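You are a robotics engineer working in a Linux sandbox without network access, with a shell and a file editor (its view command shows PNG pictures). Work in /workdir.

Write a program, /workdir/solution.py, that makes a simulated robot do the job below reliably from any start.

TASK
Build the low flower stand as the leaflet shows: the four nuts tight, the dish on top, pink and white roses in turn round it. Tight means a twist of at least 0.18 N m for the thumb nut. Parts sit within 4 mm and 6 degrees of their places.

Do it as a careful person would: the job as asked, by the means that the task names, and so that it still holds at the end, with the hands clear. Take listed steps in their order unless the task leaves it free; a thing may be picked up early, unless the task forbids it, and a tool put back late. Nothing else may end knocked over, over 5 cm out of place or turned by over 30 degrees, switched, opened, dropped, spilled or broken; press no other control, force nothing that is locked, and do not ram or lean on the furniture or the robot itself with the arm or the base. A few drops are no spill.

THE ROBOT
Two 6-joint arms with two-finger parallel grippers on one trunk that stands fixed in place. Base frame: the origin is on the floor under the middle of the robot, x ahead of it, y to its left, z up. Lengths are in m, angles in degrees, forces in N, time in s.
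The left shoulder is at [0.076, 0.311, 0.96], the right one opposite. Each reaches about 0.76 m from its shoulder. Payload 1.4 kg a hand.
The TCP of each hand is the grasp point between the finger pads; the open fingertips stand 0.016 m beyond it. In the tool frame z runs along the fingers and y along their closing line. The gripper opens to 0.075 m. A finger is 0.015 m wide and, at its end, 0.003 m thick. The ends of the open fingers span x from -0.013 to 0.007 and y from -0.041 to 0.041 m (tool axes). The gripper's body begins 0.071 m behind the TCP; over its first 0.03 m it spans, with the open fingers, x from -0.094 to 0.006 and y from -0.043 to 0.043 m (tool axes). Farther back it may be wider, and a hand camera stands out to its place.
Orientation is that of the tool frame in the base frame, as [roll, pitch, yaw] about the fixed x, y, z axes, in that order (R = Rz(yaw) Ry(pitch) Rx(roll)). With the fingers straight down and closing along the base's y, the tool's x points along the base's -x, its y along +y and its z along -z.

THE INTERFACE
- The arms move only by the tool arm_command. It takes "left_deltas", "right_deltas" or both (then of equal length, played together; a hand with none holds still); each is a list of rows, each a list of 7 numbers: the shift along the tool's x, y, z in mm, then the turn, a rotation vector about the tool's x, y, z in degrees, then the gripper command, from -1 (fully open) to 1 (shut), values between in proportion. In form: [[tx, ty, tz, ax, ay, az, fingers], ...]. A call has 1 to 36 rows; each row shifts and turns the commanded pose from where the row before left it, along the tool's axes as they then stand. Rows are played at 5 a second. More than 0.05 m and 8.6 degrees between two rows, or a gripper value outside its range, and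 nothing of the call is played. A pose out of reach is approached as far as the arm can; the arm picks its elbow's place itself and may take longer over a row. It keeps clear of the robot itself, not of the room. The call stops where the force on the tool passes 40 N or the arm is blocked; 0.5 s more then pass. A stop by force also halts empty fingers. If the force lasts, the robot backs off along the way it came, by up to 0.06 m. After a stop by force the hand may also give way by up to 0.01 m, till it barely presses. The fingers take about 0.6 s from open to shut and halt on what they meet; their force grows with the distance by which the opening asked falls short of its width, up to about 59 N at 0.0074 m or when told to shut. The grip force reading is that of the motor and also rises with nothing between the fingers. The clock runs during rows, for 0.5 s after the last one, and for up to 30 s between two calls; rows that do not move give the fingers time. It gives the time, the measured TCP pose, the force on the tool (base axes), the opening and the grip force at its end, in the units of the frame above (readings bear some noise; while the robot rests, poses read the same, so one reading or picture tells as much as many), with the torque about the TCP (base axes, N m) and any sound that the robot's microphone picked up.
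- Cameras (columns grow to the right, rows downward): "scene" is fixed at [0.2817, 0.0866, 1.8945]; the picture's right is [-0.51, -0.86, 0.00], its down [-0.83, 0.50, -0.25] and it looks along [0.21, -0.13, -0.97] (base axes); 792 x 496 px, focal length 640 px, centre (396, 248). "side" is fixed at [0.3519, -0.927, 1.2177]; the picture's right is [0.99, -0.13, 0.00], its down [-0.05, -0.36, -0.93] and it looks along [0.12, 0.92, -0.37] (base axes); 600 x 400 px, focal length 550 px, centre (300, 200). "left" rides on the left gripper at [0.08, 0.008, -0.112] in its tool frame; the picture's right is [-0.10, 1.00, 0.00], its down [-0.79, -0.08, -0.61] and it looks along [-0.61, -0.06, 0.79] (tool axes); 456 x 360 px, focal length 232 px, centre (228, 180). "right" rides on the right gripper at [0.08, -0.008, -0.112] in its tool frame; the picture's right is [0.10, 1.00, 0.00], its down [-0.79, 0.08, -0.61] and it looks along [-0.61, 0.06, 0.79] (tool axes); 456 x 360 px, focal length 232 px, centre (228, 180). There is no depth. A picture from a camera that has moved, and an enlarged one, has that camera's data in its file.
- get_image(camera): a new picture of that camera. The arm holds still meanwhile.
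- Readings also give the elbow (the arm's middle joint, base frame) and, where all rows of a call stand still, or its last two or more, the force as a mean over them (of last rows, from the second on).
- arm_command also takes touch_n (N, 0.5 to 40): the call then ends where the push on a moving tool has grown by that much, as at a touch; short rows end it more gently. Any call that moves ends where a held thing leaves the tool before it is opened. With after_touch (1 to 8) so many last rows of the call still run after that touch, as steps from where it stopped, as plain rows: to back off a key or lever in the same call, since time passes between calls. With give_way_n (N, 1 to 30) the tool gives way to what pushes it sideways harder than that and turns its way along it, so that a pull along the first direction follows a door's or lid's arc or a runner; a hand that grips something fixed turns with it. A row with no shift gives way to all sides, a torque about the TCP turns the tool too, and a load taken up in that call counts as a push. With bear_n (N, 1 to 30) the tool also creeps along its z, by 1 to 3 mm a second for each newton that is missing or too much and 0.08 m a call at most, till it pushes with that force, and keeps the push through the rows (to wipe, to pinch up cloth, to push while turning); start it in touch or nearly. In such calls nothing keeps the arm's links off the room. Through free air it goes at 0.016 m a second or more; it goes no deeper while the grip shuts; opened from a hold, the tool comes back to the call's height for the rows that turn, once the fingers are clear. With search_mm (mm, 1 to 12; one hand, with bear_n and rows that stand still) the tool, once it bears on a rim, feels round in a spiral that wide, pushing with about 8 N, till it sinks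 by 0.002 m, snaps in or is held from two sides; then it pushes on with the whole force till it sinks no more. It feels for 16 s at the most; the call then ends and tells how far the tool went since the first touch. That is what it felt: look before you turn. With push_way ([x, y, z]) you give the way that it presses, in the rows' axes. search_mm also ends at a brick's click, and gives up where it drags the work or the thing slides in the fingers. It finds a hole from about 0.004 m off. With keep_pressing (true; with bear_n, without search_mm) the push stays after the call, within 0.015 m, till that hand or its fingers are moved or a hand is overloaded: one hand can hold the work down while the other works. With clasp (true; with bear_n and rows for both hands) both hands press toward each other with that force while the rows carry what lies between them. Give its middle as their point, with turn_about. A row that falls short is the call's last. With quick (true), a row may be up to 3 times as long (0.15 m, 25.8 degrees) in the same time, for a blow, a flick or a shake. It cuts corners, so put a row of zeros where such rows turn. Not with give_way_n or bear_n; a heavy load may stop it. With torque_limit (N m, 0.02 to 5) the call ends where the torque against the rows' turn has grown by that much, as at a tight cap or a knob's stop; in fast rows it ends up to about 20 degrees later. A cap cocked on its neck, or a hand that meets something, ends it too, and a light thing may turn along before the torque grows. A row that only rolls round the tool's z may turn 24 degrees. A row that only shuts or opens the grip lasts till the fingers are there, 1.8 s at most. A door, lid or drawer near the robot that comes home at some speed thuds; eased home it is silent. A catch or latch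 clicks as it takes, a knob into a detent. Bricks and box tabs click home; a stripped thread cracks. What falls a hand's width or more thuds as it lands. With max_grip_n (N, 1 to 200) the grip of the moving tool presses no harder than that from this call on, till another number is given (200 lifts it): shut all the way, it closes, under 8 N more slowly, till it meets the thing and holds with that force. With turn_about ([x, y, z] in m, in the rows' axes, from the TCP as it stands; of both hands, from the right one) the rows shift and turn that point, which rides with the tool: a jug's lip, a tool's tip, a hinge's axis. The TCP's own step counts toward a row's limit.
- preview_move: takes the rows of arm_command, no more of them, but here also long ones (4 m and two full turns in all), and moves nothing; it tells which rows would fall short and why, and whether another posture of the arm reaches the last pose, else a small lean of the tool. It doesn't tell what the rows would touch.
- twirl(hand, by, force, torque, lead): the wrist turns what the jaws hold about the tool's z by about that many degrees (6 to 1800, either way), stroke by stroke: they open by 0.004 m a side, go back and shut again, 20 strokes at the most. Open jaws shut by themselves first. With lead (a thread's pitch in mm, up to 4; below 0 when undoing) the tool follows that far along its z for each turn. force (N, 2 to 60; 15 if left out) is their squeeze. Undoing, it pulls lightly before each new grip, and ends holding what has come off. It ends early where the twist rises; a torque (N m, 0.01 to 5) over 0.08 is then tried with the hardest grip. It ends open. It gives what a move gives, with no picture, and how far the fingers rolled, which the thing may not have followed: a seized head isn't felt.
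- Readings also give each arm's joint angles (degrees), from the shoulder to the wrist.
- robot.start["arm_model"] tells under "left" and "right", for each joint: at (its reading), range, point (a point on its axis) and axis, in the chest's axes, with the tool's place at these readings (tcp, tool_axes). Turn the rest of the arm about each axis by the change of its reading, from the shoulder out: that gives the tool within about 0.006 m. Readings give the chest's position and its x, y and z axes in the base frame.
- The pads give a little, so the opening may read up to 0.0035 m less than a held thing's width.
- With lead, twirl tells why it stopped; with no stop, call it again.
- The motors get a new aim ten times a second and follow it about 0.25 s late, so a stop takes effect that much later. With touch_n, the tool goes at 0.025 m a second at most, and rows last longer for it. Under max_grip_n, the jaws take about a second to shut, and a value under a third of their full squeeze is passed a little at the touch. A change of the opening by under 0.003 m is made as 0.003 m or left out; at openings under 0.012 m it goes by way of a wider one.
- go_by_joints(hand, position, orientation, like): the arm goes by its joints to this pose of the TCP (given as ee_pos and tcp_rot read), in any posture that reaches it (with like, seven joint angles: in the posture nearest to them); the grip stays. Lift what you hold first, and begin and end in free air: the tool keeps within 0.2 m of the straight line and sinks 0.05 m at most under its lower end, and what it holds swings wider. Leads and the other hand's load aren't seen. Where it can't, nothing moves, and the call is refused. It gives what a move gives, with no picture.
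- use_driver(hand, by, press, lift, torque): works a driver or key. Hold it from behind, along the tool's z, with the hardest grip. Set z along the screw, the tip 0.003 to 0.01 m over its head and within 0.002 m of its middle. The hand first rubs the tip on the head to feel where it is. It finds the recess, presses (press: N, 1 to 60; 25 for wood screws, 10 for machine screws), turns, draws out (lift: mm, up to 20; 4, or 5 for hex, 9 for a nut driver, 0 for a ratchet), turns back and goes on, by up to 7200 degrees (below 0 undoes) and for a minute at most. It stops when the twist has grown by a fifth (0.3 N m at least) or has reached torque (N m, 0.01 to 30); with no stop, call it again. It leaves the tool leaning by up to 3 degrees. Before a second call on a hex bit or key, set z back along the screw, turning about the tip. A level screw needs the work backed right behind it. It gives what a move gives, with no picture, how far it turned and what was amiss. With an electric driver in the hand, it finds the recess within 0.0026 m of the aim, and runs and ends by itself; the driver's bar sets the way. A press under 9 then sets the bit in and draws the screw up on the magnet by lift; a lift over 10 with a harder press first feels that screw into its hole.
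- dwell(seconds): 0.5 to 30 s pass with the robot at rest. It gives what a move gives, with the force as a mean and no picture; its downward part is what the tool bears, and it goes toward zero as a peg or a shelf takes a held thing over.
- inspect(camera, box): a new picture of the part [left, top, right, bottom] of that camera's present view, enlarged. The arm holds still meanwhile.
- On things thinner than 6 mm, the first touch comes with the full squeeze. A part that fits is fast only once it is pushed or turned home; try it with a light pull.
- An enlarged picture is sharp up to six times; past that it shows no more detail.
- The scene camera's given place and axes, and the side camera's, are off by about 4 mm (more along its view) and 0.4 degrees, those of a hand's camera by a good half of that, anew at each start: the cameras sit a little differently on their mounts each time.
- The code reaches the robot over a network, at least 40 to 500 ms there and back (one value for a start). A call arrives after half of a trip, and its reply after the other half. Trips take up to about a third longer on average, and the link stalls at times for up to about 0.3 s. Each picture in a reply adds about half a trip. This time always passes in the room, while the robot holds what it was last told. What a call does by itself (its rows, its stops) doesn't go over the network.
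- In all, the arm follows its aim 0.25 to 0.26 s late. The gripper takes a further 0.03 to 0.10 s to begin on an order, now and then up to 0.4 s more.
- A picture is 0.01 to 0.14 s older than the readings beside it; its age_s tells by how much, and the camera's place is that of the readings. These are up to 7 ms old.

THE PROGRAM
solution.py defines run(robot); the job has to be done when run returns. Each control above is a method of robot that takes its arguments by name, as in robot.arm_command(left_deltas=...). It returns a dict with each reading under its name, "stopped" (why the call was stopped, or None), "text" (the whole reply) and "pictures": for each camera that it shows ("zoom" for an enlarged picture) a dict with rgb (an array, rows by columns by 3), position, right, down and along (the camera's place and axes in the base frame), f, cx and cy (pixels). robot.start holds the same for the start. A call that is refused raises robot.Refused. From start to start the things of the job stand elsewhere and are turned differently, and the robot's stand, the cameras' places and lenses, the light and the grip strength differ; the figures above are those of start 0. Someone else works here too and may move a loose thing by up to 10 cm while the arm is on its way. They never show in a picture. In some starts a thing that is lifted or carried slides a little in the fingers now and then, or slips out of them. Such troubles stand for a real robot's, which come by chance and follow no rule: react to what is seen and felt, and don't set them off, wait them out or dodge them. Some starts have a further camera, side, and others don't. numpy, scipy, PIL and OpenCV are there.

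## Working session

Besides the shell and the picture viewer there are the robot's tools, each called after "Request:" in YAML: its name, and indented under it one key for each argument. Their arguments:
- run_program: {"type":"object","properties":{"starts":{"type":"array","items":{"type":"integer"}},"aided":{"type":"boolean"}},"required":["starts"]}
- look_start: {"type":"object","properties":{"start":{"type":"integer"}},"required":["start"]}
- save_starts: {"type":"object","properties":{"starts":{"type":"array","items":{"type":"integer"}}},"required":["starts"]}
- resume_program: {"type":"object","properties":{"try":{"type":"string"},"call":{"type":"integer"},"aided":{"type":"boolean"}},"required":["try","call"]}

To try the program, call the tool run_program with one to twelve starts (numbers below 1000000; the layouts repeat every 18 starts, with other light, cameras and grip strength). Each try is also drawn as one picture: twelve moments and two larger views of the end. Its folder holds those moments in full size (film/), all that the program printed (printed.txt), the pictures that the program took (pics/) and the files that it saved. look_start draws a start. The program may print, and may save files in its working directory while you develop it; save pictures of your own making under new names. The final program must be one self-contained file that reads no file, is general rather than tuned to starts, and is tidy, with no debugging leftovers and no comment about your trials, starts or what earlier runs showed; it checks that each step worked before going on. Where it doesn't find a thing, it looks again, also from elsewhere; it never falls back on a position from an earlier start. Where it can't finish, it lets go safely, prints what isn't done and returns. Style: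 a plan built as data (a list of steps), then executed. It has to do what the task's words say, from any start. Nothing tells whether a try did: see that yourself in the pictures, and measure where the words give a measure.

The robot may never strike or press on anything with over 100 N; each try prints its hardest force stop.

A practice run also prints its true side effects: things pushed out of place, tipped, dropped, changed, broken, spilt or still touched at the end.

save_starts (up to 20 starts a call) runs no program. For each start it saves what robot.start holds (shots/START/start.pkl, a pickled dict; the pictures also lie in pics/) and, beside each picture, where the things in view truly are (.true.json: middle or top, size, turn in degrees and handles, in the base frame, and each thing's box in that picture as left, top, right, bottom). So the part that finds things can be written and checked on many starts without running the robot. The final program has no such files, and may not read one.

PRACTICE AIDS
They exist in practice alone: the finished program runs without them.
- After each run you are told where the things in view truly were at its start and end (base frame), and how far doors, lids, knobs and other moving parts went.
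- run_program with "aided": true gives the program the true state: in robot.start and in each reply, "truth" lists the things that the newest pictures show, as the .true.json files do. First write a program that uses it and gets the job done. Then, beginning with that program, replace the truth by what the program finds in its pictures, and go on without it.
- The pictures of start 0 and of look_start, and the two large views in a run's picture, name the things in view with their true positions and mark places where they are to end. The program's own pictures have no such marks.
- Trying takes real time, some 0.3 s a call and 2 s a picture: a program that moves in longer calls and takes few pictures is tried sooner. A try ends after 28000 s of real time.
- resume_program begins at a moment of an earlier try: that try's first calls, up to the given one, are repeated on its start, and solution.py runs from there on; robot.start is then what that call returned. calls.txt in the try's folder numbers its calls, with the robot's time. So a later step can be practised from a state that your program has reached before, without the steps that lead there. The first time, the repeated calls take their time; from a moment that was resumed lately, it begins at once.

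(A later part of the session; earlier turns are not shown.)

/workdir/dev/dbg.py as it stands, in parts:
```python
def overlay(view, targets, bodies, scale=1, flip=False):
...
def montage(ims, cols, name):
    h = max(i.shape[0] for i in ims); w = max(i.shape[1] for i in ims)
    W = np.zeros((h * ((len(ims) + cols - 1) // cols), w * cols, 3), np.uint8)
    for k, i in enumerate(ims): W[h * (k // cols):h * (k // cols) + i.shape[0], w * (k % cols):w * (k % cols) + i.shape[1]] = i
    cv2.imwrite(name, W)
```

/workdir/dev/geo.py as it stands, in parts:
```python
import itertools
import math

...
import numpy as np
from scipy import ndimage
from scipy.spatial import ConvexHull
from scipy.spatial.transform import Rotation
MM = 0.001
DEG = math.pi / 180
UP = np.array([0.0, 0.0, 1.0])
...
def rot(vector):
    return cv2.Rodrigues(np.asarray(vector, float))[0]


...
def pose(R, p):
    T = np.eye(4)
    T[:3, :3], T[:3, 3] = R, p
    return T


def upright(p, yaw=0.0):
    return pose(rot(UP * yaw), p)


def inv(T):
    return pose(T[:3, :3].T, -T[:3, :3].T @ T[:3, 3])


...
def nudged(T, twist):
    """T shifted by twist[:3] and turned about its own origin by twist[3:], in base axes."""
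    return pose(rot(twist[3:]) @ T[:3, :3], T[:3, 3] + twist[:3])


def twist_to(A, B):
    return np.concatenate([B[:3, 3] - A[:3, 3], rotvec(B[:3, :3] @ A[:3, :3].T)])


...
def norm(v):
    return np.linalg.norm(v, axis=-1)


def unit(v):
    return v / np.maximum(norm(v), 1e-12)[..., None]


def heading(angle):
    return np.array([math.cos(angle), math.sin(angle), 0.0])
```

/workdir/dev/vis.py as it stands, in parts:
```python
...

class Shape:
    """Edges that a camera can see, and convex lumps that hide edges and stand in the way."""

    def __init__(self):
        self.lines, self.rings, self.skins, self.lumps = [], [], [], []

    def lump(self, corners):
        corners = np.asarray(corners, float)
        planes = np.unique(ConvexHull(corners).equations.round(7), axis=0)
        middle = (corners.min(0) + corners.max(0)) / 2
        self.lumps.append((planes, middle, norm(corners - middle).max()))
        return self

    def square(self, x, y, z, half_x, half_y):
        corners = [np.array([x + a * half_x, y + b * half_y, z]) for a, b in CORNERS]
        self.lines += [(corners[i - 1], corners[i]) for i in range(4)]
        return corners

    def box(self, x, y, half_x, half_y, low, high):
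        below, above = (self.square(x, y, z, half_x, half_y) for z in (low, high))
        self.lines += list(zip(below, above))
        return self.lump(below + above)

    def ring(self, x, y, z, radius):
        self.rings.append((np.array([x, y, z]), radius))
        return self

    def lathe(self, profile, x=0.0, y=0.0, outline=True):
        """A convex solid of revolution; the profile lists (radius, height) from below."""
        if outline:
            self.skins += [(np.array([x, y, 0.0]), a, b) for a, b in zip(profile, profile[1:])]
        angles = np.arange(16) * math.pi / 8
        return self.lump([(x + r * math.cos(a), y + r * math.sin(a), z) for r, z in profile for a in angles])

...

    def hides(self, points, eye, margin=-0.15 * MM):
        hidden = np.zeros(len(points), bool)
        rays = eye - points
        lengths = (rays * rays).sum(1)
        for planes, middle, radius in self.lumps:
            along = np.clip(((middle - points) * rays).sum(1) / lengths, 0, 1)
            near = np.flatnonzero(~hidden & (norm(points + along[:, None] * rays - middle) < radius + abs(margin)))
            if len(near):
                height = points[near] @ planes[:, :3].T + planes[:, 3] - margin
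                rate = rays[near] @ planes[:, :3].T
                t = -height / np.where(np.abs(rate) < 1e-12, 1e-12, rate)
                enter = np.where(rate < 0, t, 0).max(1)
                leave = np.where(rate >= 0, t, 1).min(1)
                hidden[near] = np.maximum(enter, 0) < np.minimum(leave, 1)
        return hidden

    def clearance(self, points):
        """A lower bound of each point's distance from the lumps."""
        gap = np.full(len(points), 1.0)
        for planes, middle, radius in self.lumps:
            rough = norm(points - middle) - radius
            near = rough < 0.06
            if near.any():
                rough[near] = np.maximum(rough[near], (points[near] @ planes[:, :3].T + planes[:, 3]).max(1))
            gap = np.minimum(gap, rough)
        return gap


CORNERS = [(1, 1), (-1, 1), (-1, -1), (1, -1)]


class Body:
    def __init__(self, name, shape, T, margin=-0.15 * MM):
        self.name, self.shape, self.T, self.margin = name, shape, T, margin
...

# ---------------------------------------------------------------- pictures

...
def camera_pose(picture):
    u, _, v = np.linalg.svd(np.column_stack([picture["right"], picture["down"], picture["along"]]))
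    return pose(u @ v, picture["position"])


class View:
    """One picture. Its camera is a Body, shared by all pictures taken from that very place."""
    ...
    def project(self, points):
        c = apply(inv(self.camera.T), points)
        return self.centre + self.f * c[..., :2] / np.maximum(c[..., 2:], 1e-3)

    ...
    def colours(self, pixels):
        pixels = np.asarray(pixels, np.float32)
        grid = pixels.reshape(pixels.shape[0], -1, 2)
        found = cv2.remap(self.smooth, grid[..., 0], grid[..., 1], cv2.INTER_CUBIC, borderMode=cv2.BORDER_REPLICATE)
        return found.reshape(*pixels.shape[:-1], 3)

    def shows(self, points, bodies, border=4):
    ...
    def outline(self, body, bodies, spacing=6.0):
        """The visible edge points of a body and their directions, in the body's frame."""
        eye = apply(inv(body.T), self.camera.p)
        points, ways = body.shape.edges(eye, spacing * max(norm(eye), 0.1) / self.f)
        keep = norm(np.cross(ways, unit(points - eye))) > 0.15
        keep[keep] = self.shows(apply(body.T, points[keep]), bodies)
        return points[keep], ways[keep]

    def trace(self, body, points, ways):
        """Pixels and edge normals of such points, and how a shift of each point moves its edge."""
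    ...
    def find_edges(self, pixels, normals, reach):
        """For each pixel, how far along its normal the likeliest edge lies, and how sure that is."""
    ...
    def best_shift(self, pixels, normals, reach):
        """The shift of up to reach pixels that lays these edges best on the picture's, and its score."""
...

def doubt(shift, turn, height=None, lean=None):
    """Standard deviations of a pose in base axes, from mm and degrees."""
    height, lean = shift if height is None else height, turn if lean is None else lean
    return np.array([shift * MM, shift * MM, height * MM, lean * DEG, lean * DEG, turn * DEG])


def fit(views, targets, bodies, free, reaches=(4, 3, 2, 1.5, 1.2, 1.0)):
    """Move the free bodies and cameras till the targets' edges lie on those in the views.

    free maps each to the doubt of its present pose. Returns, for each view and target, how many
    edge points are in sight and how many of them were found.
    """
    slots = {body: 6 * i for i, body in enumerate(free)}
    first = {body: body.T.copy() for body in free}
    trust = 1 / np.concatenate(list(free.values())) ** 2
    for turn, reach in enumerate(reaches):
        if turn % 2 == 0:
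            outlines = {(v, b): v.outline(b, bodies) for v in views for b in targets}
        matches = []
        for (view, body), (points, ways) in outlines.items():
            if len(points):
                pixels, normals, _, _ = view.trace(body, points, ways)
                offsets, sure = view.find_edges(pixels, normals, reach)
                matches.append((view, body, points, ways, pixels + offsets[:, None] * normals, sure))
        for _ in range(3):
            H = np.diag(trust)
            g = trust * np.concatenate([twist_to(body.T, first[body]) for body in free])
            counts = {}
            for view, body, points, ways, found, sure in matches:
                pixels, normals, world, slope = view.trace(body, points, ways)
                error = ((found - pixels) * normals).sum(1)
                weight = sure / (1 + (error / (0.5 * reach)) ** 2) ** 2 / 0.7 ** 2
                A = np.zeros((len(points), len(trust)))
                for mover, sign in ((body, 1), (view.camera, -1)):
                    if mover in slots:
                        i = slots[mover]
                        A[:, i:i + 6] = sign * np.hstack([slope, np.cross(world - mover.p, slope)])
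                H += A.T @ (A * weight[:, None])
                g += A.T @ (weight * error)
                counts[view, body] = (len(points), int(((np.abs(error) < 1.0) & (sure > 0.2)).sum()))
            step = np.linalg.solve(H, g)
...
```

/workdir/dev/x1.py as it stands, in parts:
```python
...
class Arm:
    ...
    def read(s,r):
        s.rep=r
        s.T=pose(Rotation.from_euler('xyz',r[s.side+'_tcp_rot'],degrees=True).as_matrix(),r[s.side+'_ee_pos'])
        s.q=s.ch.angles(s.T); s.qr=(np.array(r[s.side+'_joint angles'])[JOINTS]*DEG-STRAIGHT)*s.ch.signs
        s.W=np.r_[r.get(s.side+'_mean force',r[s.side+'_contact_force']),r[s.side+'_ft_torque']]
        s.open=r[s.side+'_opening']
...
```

```bash
cd /workdir/dev; mkdir -p old; mv e[2-5].py kin.py m[1-4].py x0.py x1.py old/; cp vis.py old/vis.py
python3 - <<'E'
s=open('vis.py').read()
s=s.replace('''        self.lumps.append((planes, middle, norm(corners - middle).max()))
        return self
''','''        self.lumps.append((planes, middle, norm(corners - middle).max()))
        self.hulls.append(corners[ConvexHull(corners).simplices])
        return self

    def ball(self, middle, radius):
        self.lumps.append((np.column_stack([FACETS, -FACETS @ middle - radius]), middle, 1.15 * radius))
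        return self
''')
s=s.replace("self.lines, self.rings, self.skins, self.lumps = [], [], [], []","self.lines, self.rings, self.skins, self.lumps, self.hulls = [], [], [], [], []")
s=s.replace('''    def hides(self,''','''    @functools.cached_property
    def surface(self):
        """Points all over the lumps, the closer together the smaller the lump."""
        points = []
        for triangles, (_, _, radius) in zip(self.hulls, self.lumps):
            step = np.clip(radius / 4, 5 * MM, 11 * MM)
            spread = [triangles.reshape(-1, 3)]
            for triangle in triangles:
                n = int(norm(triangle - np.roll(triangle, 1, 0)).max() / step) + 1
                spread.append(np.array([(i, j, n - i - j) for i in range(n + 1) for j in range(n + 1 - i)]) @ triangle / n)
            spread = np.vstack(spread)
            points.append(spread[np.unique(np.round(spread / step), axis=0, return_index=True)[1]])
        return np.vstack(points)

    def hides(self,''')
a=s.index('    def clearance(self');b=s.index('# ---------------------------------------------------------------- pictures')
s=s[:a]+'''    def clearance(self, points, beyond):
        """A lower bound of each point's distance from the lumps; a rough one past beyond."""
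        gap = np.full(len(points), 1.0)
        for planes, middle, radius in self.lumps:
            rough = norm(points - middle) - radius
            near = rough < beyond
            if near.any():
                rough[near] = np.maximum(rough[near], (points[near] @ planes[:, :3].T + planes[:, 3]).max(1))
            gap = np.minimum(gap, rough)
        return gap


class Body:
    """A shape at a pose. With a holder it rides on that body."""

    def __init__(self, name, shape, T, holder=None, margin=-0.15 * MM):
        self.name, self.shape, self.holder, self.margin = name, shape, holder, margin
        self.T = T

    @property
    def T(self):
        return self.seat if self.holder is None else self.holder.T @ self.seat

    @T.setter
    def T(self, T):
        self.seat = T if self.holder is None else inv(self.holder.T) @ T

    @property
    def p(self):
        return self.T[:3, 3]

    def ride(self, holder):
        T, self.holder = self.T, holder
        self.T = T

    def lineage(self):
        return [self] + (self.holder.lineage() if self.holder else [])


'''+s[b:]
s=s.replace('''class Shape:''','''CORNERS = [(1, 1), (-1, 1), (-1, -1), (1, -1)]
FACETS = unit(np.array([way for way in itertools.product((-1.0, 0.0, 1.0), repeat=3) if any(way)]))


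class Shape:''')
a=s.index('def doubt(')
s=s[:a]+'''def doubt(shift, turn, height=None, lean=None):
    """The covariance of a pose in base axes, from standard deviations in mm and degrees."""
    height, lean = shift if height is None else height, turn if lean is None else lean
    return np.diag([shift * MM, shift * MM, height * MM, lean * DEG, lean * DEG, turn * DEG]) ** 2


def fit(views, targets, bodies, free, reaches=(4, 3, 2, 1.5, 1.2, 1.0), first=None):
    """Move the free bodies till the targets' edges lie on those in the views.

    free maps each to the doubt of its first seat. Returns, for each view and target, how many
    edge points are in sight and how many of them were found.
    """
    slots = {body: slice(6 * i, 6 * i + 6) for i, body in enumerate(free)}
    first = first or {body: body.seat for body in free}
    trust = block_diag(*[np.linalg.inv(covariance) for covariance in free.values()])
    for turn, reach in enumerate(reaches):
        if turn % 2 == 0:
            outlines = {(v, b): v.outline(b, bodies) for v in views for b in targets}
        matches = []
        for (view, body), (points, ways) in outlines.items():
            if len(points):
                pixels, normals, _, _ = view.trace(body, points, ways)
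                offsets, sure = view.find_edges(pixels, normals, reach)
                matches.append((view, body, points, ways, pixels + offsets[:, None] * normals, sure))
        for _ in range(2):
            H = trust.copy()
            g = trust @ np.concatenate([twist_to(body.T, body.T @ inv(body.seat) @ first[body]) for body in free])
            counts = {}
            for view, body, points, ways, found, sure in matches:
                pixels, normals, world, slope = view.trace(body, points, ways)
                error = ((found - pixels) * normals).sum(1)
                weight = sure / (1 + (error / (0.5 * reach)) ** 2) ** 2 / 0.7 ** 2
                A = np.zeros((len(points), len(trust)))
                for movers, sign in ((body.lineage(), 1), (view.camera.lineage(), -1)):
                    for mover in filter(slots.get, movers):
                        A[:, slots[mover]] += sign * np.hstack([slope, np.cross(world - mover.p, slope)])
                H += A.T @ (A * weight[:, None])
                g += A.T @ (weight * error)
                counts[view, body] = (len(points), int(((np.abs(error) < 1.0) & (sure > 0.2)).sum()))
            step = np.linalg.solve(H, g)
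            for body, slot in slots.items():
                body.T = nudged(body.T, step[slot])
    covariance = np.linalg.inv(H)
    for body, slot in slots.items():
        body.doubt = covariance[slot, slot]
    return counts


def seek(view, mover, covariance, targets, bodies, reach, guesses=None, tries=1):
    """Move one body till the targets lie on their edges, which may be up to reach pixels from a guess."""
    first, centre, found = mover.seat, mover.p, []
    outlines = [(b, *view.outline(b, bodies, 5.0)) for b in targets]
    if sum(len(points) for _, points, _ in outlines) < 8:
        return 0, 0
    for mover.T in guesses or [mover.T]:
        traces = [view.trace(*outline) for outline in outlines]
        pixels, normals, world = (np.vstack([t[i] for t in traces]) for i in range(3))
        shift, score = view.best_shift(pixels, normals, reach)
        point, sign = world.mean(0), -1 if mover in view.camera.lineage() else 1
        slopes = (view.project(point + MM * np.eye(3)) - view.project(point)).T / MM
        A = sign * np.hstack([slopes, np.cross(point - centre, slopes)])
        found.append((score, nudged(mover.T, covariance @ A.T @ np.linalg.solve(A @ covariance @ A.T + np.eye(2), shift))))
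    results = []
    for _, mover.T in sorted(found, key=lambda f: -f[0])[:tries]:
        counts = fit([view], targets, bodies, {mover: covariance}, (3, 2.5, 2, 1.5, 1.2, 1), {mover: first})
        results.append((tally(counts), mover.seat, mover.doubt))
    count, mover.seat, mover.doubt = max(results, key=lambda r: r[0][1])
    return count


def tally(counts, view=None, body=None):
    """Edge points in sight and edge points found, of one view or body or of all."""
    rows = [n for (v, b), n in counts.items() if view in (None, v) and body in (None, b)]
    return sum(n[0] for n in rows), sum(n[1] for n in rows)
'''
open('vis.py','w').write(s)
g=open('geo.py').read()
g=g.replace("import itertools\n","import functools\nimport itertools\n").replace("from scipy import ndimage\n","from scipy.linalg import block_diag\n")
open('geo.py','w').write(g)
E
cat > parts.py <<'E'


# ---------------------------------------------------------------- the kit, in mm

def turned_part(profile, shape=None, outline=True):
    return (shape or Shape()).lathe(np.array(profile) * MM, outline=outline)


def block(half_x, half_y, height):
    return Shape().box(0, 0, half_x * MM, half_y * MM, 0, height * MM)


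SOCKETS = [np.array([a * 66, b * 66, 0]) * MM for a, b in CORNERS]
HOLES = [58 * MM * heading((22.5 + 45 * k) * DEG) for k in range(8)]
POST_SLOTS = [np.array([x, 0, 8]) * MM for x in (-81, -27, 27, 81)]
ROSE_SLOTS = [np.array([x, y, 8]) * MM for x in (-90, -30, 30, 90) for y in (-30, 30)]
SOCKET_TOP, SOCKET_FLOOR, SHOULDER, STUD_TIP = 40 * MM, 20 * MM, 170 * MM, 184 * MM
PLATE_TOP, BOSS_TOP, FOAM = 3 * MM, 23 * MM, 58 * MM


def base_shape():
    shape = block(82.5, 82.5, 20)
    for x, y, _ in SOCKETS:
        shape.box(x, y, 11 * MM, 11 * MM, 20 * MM, SOCKET_TOP).square(x, y, SOCKET_TOP, 6.15 * MM, 6.15 * MM)
    return shape


def plate_shape():
    shape = turned_part([(18, 3), (18, 18), (15, 23)], block(80, 80, 3))
    shape.ring(0, 0, PLATE_TOP, 18 * MM).ring(0, 0, BOSS_TOP, 15 * MM)
    for x, y, _ in SOCKETS:
        shape.ring(x, y, PLATE_TOP, 3.75 * MM)
    return shape


def dish_shape():
    shape = turned_part([(30, 10), (77, 58)], outline=False)
    turned_part([(25, 0), (25, 10)], shape)
    turned_part([(12, 58), (12, 80)], shape)
    turned_part([(13, 80), (21, 95), (15, 104)], shape, outline=False)
    shape.ring(0, 0, 59 * MM, 79 * MM).ring(0, 0, 59 * MM, 75.3 * MM).ring(0, 0, FOAM, 12 * MM)
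    for x, y, _ in HOLES:
        shape.ring(x, y, FOAM, 4 * MM)
    return shape


def rose_shape():
    return turned_part([(8, 33), (19, 45), (19, 52), (12, 57)], turned_part([(3, 0), (3, 33)]))


SHAPES = {
    "base": base_shape(),
    "plate": plate_shape(),
    "dish": dish_shape(),
    "rose": rose_shape(),
    "post": turned_part([(3, 170), (3, 180), (1, 184)], block(6, 6, 170)),
    "nut": turned_part([(12.5, 0), (12.5, 11), (10.8, 16.5), (6.3, 20.5), (2, 22)]).ring(0, 0, 0, 12.5 * MM),
    "post rack": block(112, 26, 32),
    "rose rack": block(115, 52.5, 28),
}
E
cat > find.py <<'E'


# ---------------------------------------------------------------- spotting things by their colours

GRID = np.stack(np.meshgrid(np.arange(0.05, 1.0, 0.003), np.arange(-0.75, 0.8, 0.003), indexing="ij"), -1)


def ramp(x, low, high):
    return np.clip((x - low) / (high - low), 0, 1)


def tints(rgb, ground):
    """How much colours look like each tint, given the brightness of the table."""
    r, g, b = np.moveaxis(rgb, -1, 0)
    bright = (r + g + b) / 3 + 1
    light, warm = ramp(bright / ground, 1.2, 1.5), ramp((r - b) / bright, 0.13, 0.3)
    return {"warm": warm, "dark": (1 - light) * (1 - warm), "any": 1 - (1 - light) * (1 - warm),
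            "pale": light * (1 - ramp((r - b) / bright, 0.2, 0.35)), "green": ramp((2 * g - r - b) / bright, 0.35, 0.55)}


def oblong(half_x, half_y, n):
    """Points round an oblong, n a side."""
    s = np.linspace(-1, 1, n, endpoint=False)
    one = np.ones(n)
    return np.vstack([np.column_stack(side) for side in ((s, one), (one, -s), (-s, -one), (-one, s))]) * [half_x, half_y]


def circle(radius, n):
    return np.array([radius * heading(2 * math.pi * k / n)[:2] for k in range(n)])


def patch(half_x, half_y, rim=8):
    inside = np.vstack([oblong(half_x - rim, half_y - rim, 5), oblong(0.6 * half_x, 0.3 * half_y, 3)])
    return inside, oblong(half_x + rim, half_y + rim, 6)


# name: tint, level (mm), angle after which it looks the same (degrees), points of that tint, points on the table
LOOKS = {
    "dish": ("green", 58, 0, np.vstack([circle(68, 16), circle(42, 8)]), circle(90, 20)),
    "plate": ("warm", 3, 90, *patch(80, 80)),
    "base": ("pale", 20, 90, np.vstack([oblong(74, 40, 3), oblong(40, 74, 3)]), oblong(92, 92, 6)),
    "rose rack": ("any", 24, 180, *patch(115, 52)),
    "post rack": ("warm", 24, 180, *patch(114, 28)),
    "nut": ("any", 12, 0, np.vstack([circle(7, 8), circle(3, 4)]), circle(20, 12)),
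}


def spot(view, name, table, known):
    """The likeliest pose of a thing on the table among what the known bodies leave in sight, and its score."""
    tint, level, period, inside, outside = LOOKS[name]
    points = np.dstack([GRID, np.full(GRID.shape[:2], table + level * MM)])
    rgb = view.colours(view.project(points))
    seen = view.shows(points[::2, ::2].reshape(-1, 3), known).reshape(points[::2, ::2].shape[:2])
    seen = cv2.erode(np.kron(seen, np.ones((2, 2)))[:len(rgb), :rgb.shape[1]], np.ones((3, 3))) > 0
    near = seen & (norm(GRID - [0.52, 0]) < 0.4)
    maps = tints(rgb, np.percentile(rgb[near].mean(-1), 30) if near.any() else 80)
    if name == "nut":
        maps[tint] = 0.4 * maps["any"] + 0.6 * maps["warm"]
    layers = [(np.pad(np.where(seen, maps[t], unseen), 50).astype(np.float32), offsets)
              for t, unseen, offsets in ((tint, 0.2, inside), ("dark", 0.7, outside))]
    best = (-1.0, None)
    for yaw in np.arange(-period / 2, period / 2 + 0.1, 4) * DEG:
        score = np.full(GRID.shape[:2], -1, np.float32)
        for layer, offsets in layers:
            cells = np.round(offsets @ rot(UP * yaw)[:2, :2].T / 3).astype(int) + 50
            score += sum(layer[i:i + len(score), j:j + score.shape[1]] for i, j in cells) / len(cells)
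        score = cv2.GaussianBlur(score, (0, 0), 1.0)
        cell = np.unravel_index(np.argmax(score), score.shape)
        if score[cell] > best[0]:
            best = (float(score[cell]), upright((*GRID[cell], table), yaw))
    return best
E
cat > /tmp/t1.py <<'E'
import pickle,json,time
for f in('geo','vis','parts','find','dbg'): exec(open(f'/workdir/dev/{f}.py').read())
np.set_printoptions(precision=2,suppress=True,linewidth=220)
ims=[]
for i in range(18):
    s=pickle.load(open(f'shots/{i}/start.pkl','rb'));p=s['pictures']['scene'];v=View(p,Body('c',None,camera_pose(p)))
    K=[];out=[];t=time.time()
    for n in ['dish','plate','base','rose rack','post rack']+['nut']*5:
        sc,T=spot(v,n,.74,K);b=Body(n,SHAPES[n],T);K.append(b);out.append('%s %.2f'%(n[:6],sc))
        if n=='post rack': K+=[Body('post',SHAPES['post'],T@upright(x),b) for x in POST_SLOTS]
    print(i,*out,round(time.time()-t,1))
    ims.append(cv2.resize(overlay(v,K,K),(528,330),interpolation=cv2.INTER_AREA))
montage(ims[:12],3,'/tmp/a.png')
E
cd ..; OMP_NUM_THREADS=1 python3 /tmp/t1.py
```

```text
0 dish 0.97 plate 0.95 base 0.99 rose r 0.83 post r 0.79 nut 0.96 nut 0.96 nut 0.95 nut 0.95 nut 0.53 1.0
1 dish 0.93 plate 0.81 base 0.56 rose r 0.68 post r 0.71 nut 0.94 nut 0.93 nut 0.92 nut 0.90 nut 0.64 1.0
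2 dish 0.96 plate 0.87 base 0.96 rose r 0.86 post r 0.74 nut 0.95 nut 0.93 nut 0.52 nut 0.51 nut 0.43 1.0
3 dish 0.96 plate 0.83 base 0.96 rose r 0.72 post r 0.61 nut 0.95 nut 0.95 nut 0.95 nut 0.94 nut 0.63 1.0
4 dish 0.92 plate 0.92 base 0.97 rose r 0.83 post r 0.79 nut 0.96 nut 0.96 nut 0.96 nut 0.95 nut 0.51 1.0
5 dish 0.94 plate 0.95 base 0.98 rose r 0.66 post r 0.55 nut 0.96 nut 0.96 nut 0.96 nut 0.96 nut 0.84 0.9
6 dish 0.98 plate 0.83 base 0.99 rose r 0.91 post r 0.75 nut 0.96 nut 0.96 nut 0.96 nut 0.95 nut 0.52 1.0
7 dish 0.96 plate 0.80 base 0.98 rose r 0.86 post r 0.77 nut 0.96 nut 0.95 nut 0.94 nut 0.94 nut 0.52 0.9
8 dish 0.96 plate 0.87 base 0.96 rose r 0.67 post r 0.56 nut 0.96 nut 0.95 nut 0.95 nut 0.85 nut 0.52 0.9
9 dish 0.96 plate 0.47 base 0.92 rose r 0.91 post r 0.72 nut 0.95 nut 0.95 nut 0.95 nut 0.95 nut 0.50 0.8
10 dish 0.97 plate 0.80 base 0.95 rose r 0.76 post r 0.68 nut 0.95 nut 0.95 nut 0.94 nut 0.82 nut 0.59 0.9
11 dish 0.96 plate 0.80 base 0.77 rose r 0.91 post r 0.73 nut 0.92 nut 0.92 nut 0.91 nut 0.80 nut 0.58 1.0
12 dish 0.98 plate 0.86 base 0.77 rose r 0.72 post r 0.72 nut 0.97 nut 0.96 nut 0.95 nut 0.95 nut 0.55 1.0
13 dish 0.96 plate 0.89 base 0.98 rose r 0.71 post r 0.59 nut 0.97 nut 0.96 nut 0.95 nut 0.65 nut 0.64 1.0
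14 dish 0.94 plate 0.56 base 0.97 rose r 0.75 post r 0.72 nut 0.95 nut 0.95 nut 0.95 nut 0.88 nut 0.70 0.9
15 dish 0.93 plate 0.97 base 0.83 rose r 0.76 post r 0.56 nut 0.97 nut 0.96 nut 0.96 nut 0.72 nut 0.54 1.0
16 dish 0.95 plate 0.93 base 0.68 rose r 0.60 post r 0.64 nut 0.96 nut 0.96 nut 0.96 nut 0.96 nut 0.62 0.8
17 dish 0.95 plate 0.91 base 0.97 rose r 0.69 post r 0.81 nut 0.96 nut 0.96 nut 0.96 nut 0.95 nut 0.65 0.9
```

View /tmp/a.png

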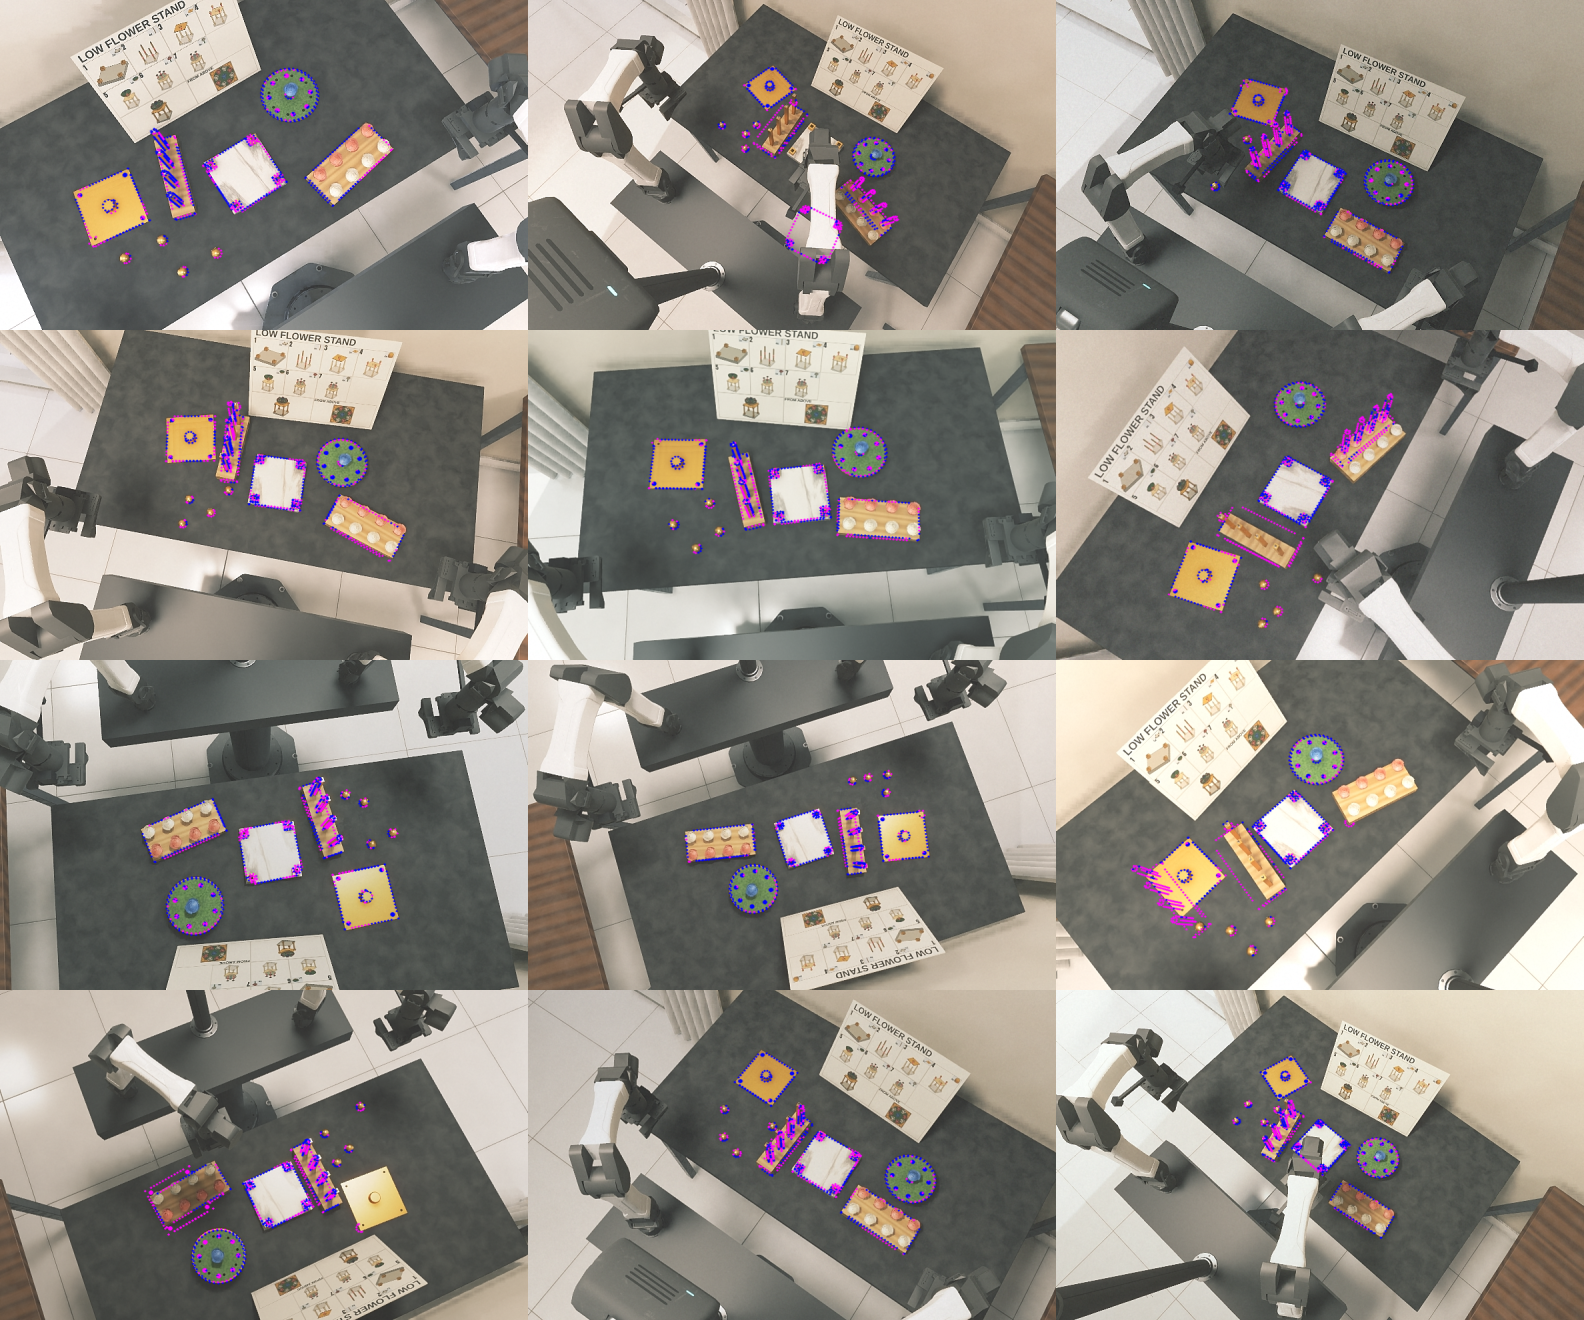

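```bash
cd /workdir/dev; python3 - <<'E'
s=open('find.py').read()
a=s.index('def tints');b=s.index('def oblong')
s=s[:a]+'''def tints(rgb):
    """How much each place of a view from above looks like each tint."""
    r, g, b = np.moveaxis(rgb, -1, 0)
    bright = np.maximum((r + g + b) / 3, 1)
    ground = cv2.morphologyEx(cv2.GaussianBlur(bright, (0, 0), 2), cv2.MORPH_OPEN, np.ones((61, 61)))
    light, warm = ramp(bright / ground, 1.3, 1.7), ramp((r - b) / bright, 0.16, 0.34)
    dark = (1 - light) * (1 - warm)
    return {"dark": dark * ramp(ground, 170, 140), "any": 1 - dark, "gold": 0.4 * (1 - dark) + 0.6 * warm,
            "pale": light * (1 - ramp((r - b) / bright, 0.18, 0.3)), "green": ramp((2 * g - r - b) / bright, 0.35, 0.55)}


'''+s[b:]
s=s.replace('"plate": ("warm"','"plate": ("gold"').replace('"post rack": ("warm"','"post rack": ("gold"').replace('"nut": ("any"','"nut": ("gold"')
a=s.index('    near = seen');b=s.index('    layers =')
s=s[:a]+'    maps = tints(rgb)\n'+s[b:]
open('find.py','w').write(s)
E
cd ..; OMP_NUM_THREADS=1 python3 /tmp/t1.py
```

```text
0 dish 0.97 plate 0.95 base 0.99 rose r 0.85 post r 0.81 nut 0.95 nut 0.95 nut 0.94 nut 0.94 nut 0.53 0.9
1 dish 0.93 plate 0.84 base 0.59 rose r 0.68 post r 0.67 nut 0.95 nut 0.95 nut 0.93 nut 0.91 nut 0.61 1.0
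2 dish 0.97 plate 0.90 base 0.97 rose r 0.87 post r 0.77 nut 0.96 nut 0.93 nut 0.52 nut 0.52 nut 0.44 1.0
3 dish 0.96 plate 0.85 base 0.96 rose r 0.74 post r 0.63 nut 0.96 nut 0.95 nut 0.95 nut 0.95 nut 0.53 1.0
4 dish 0.93 plate 0.93 base 0.98 rose r 0.85 post r 0.81 nut 0.96 nut 0.96 nut 0.95 nut 0.95 nut 0.50 1.0
5 dish 0.94 plate 0.96 base 0.99 rose r 0.67 post r 0.82 nut 0.96 nut 0.96 nut 0.96 nut 0.96 nut 0.55 1.0
6 dish 0.98 plate 0.85 base 0.99 rose r 0.93 post r 0.77 nut 0.96 nut 0.96 nut 0.95 nut 0.95 nut 0.52 1.1
7 dish 0.97 plate 0.83 base 0.99 rose r 0.88 post r 0.78 nut 0.96 nut 0.95 nut 0.95 nut 0.95 nut 0.52 1.0
8 dish 0.96 plate 0.90 base 0.97 rose r 0.67 post r 0.79 nut 0.95 nut 0.95 nut 0.94 nut 0.94 nut 0.52 1.1
9 dish 0.96 plate 0.49 base 0.95 rose r 0.92 post r 0.75 nut 0.96 nut 0.95 nut 0.95 nut 0.95 nut 0.52 1.1
10 dish 0.97 plate 0.81 base 0.96 rose r 0.79 post r 0.70 nut 0.96 nut 0.95 nut 0.94 nut 0.89 nut 0.52 1.1
11 dish 0.96 plate 0.84 base 0.74 rose r 0.93 post r 0.74 nut 0.94 nut 0.94 nut 0.93 nut 0.84 nut 0.52 1.1
12 dish 0.98 plate 0.88 base 0.80 rose r 0.74 post r 0.73 nut 0.97 nut 0.96 nut 0.96 nut 0.95 nut 0.58 1.0
13 dish 0.96 plate 0.90 base 0.97 rose r 0.73 post r 0.60 nut 0.96 nut 0.95 nut 0.95 nut 0.68 nut 0.61 0.9
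14 dish 0.94 plate 0.56 base 0.98 rose r 0.76 post r 0.74 nut 0.95 nut 0.94 nut 0.94 nut 0.86 nut 0.69 0.9
15 dish 0.93 plate 0.97 base 0.83 rose r 0.77 post r 0.61 nut 0.96 nut 0.96 nut 0.96 nut 0.80 nut 0.54 0.9
16 dish 0.95 plate 0.94 base 0.66 rose r 0.63 post r 0.66 nut 0.96 nut 0.96 nut 0.95 nut 0.95 nut 0.54 1.0
17 dish 0.96 plate 0.92 base 0.98 rose r 0.70 post r 0.83 nut 0.96 nut 0.96 nut 0.95 nut 0.94 nut 0.68 1.0
```

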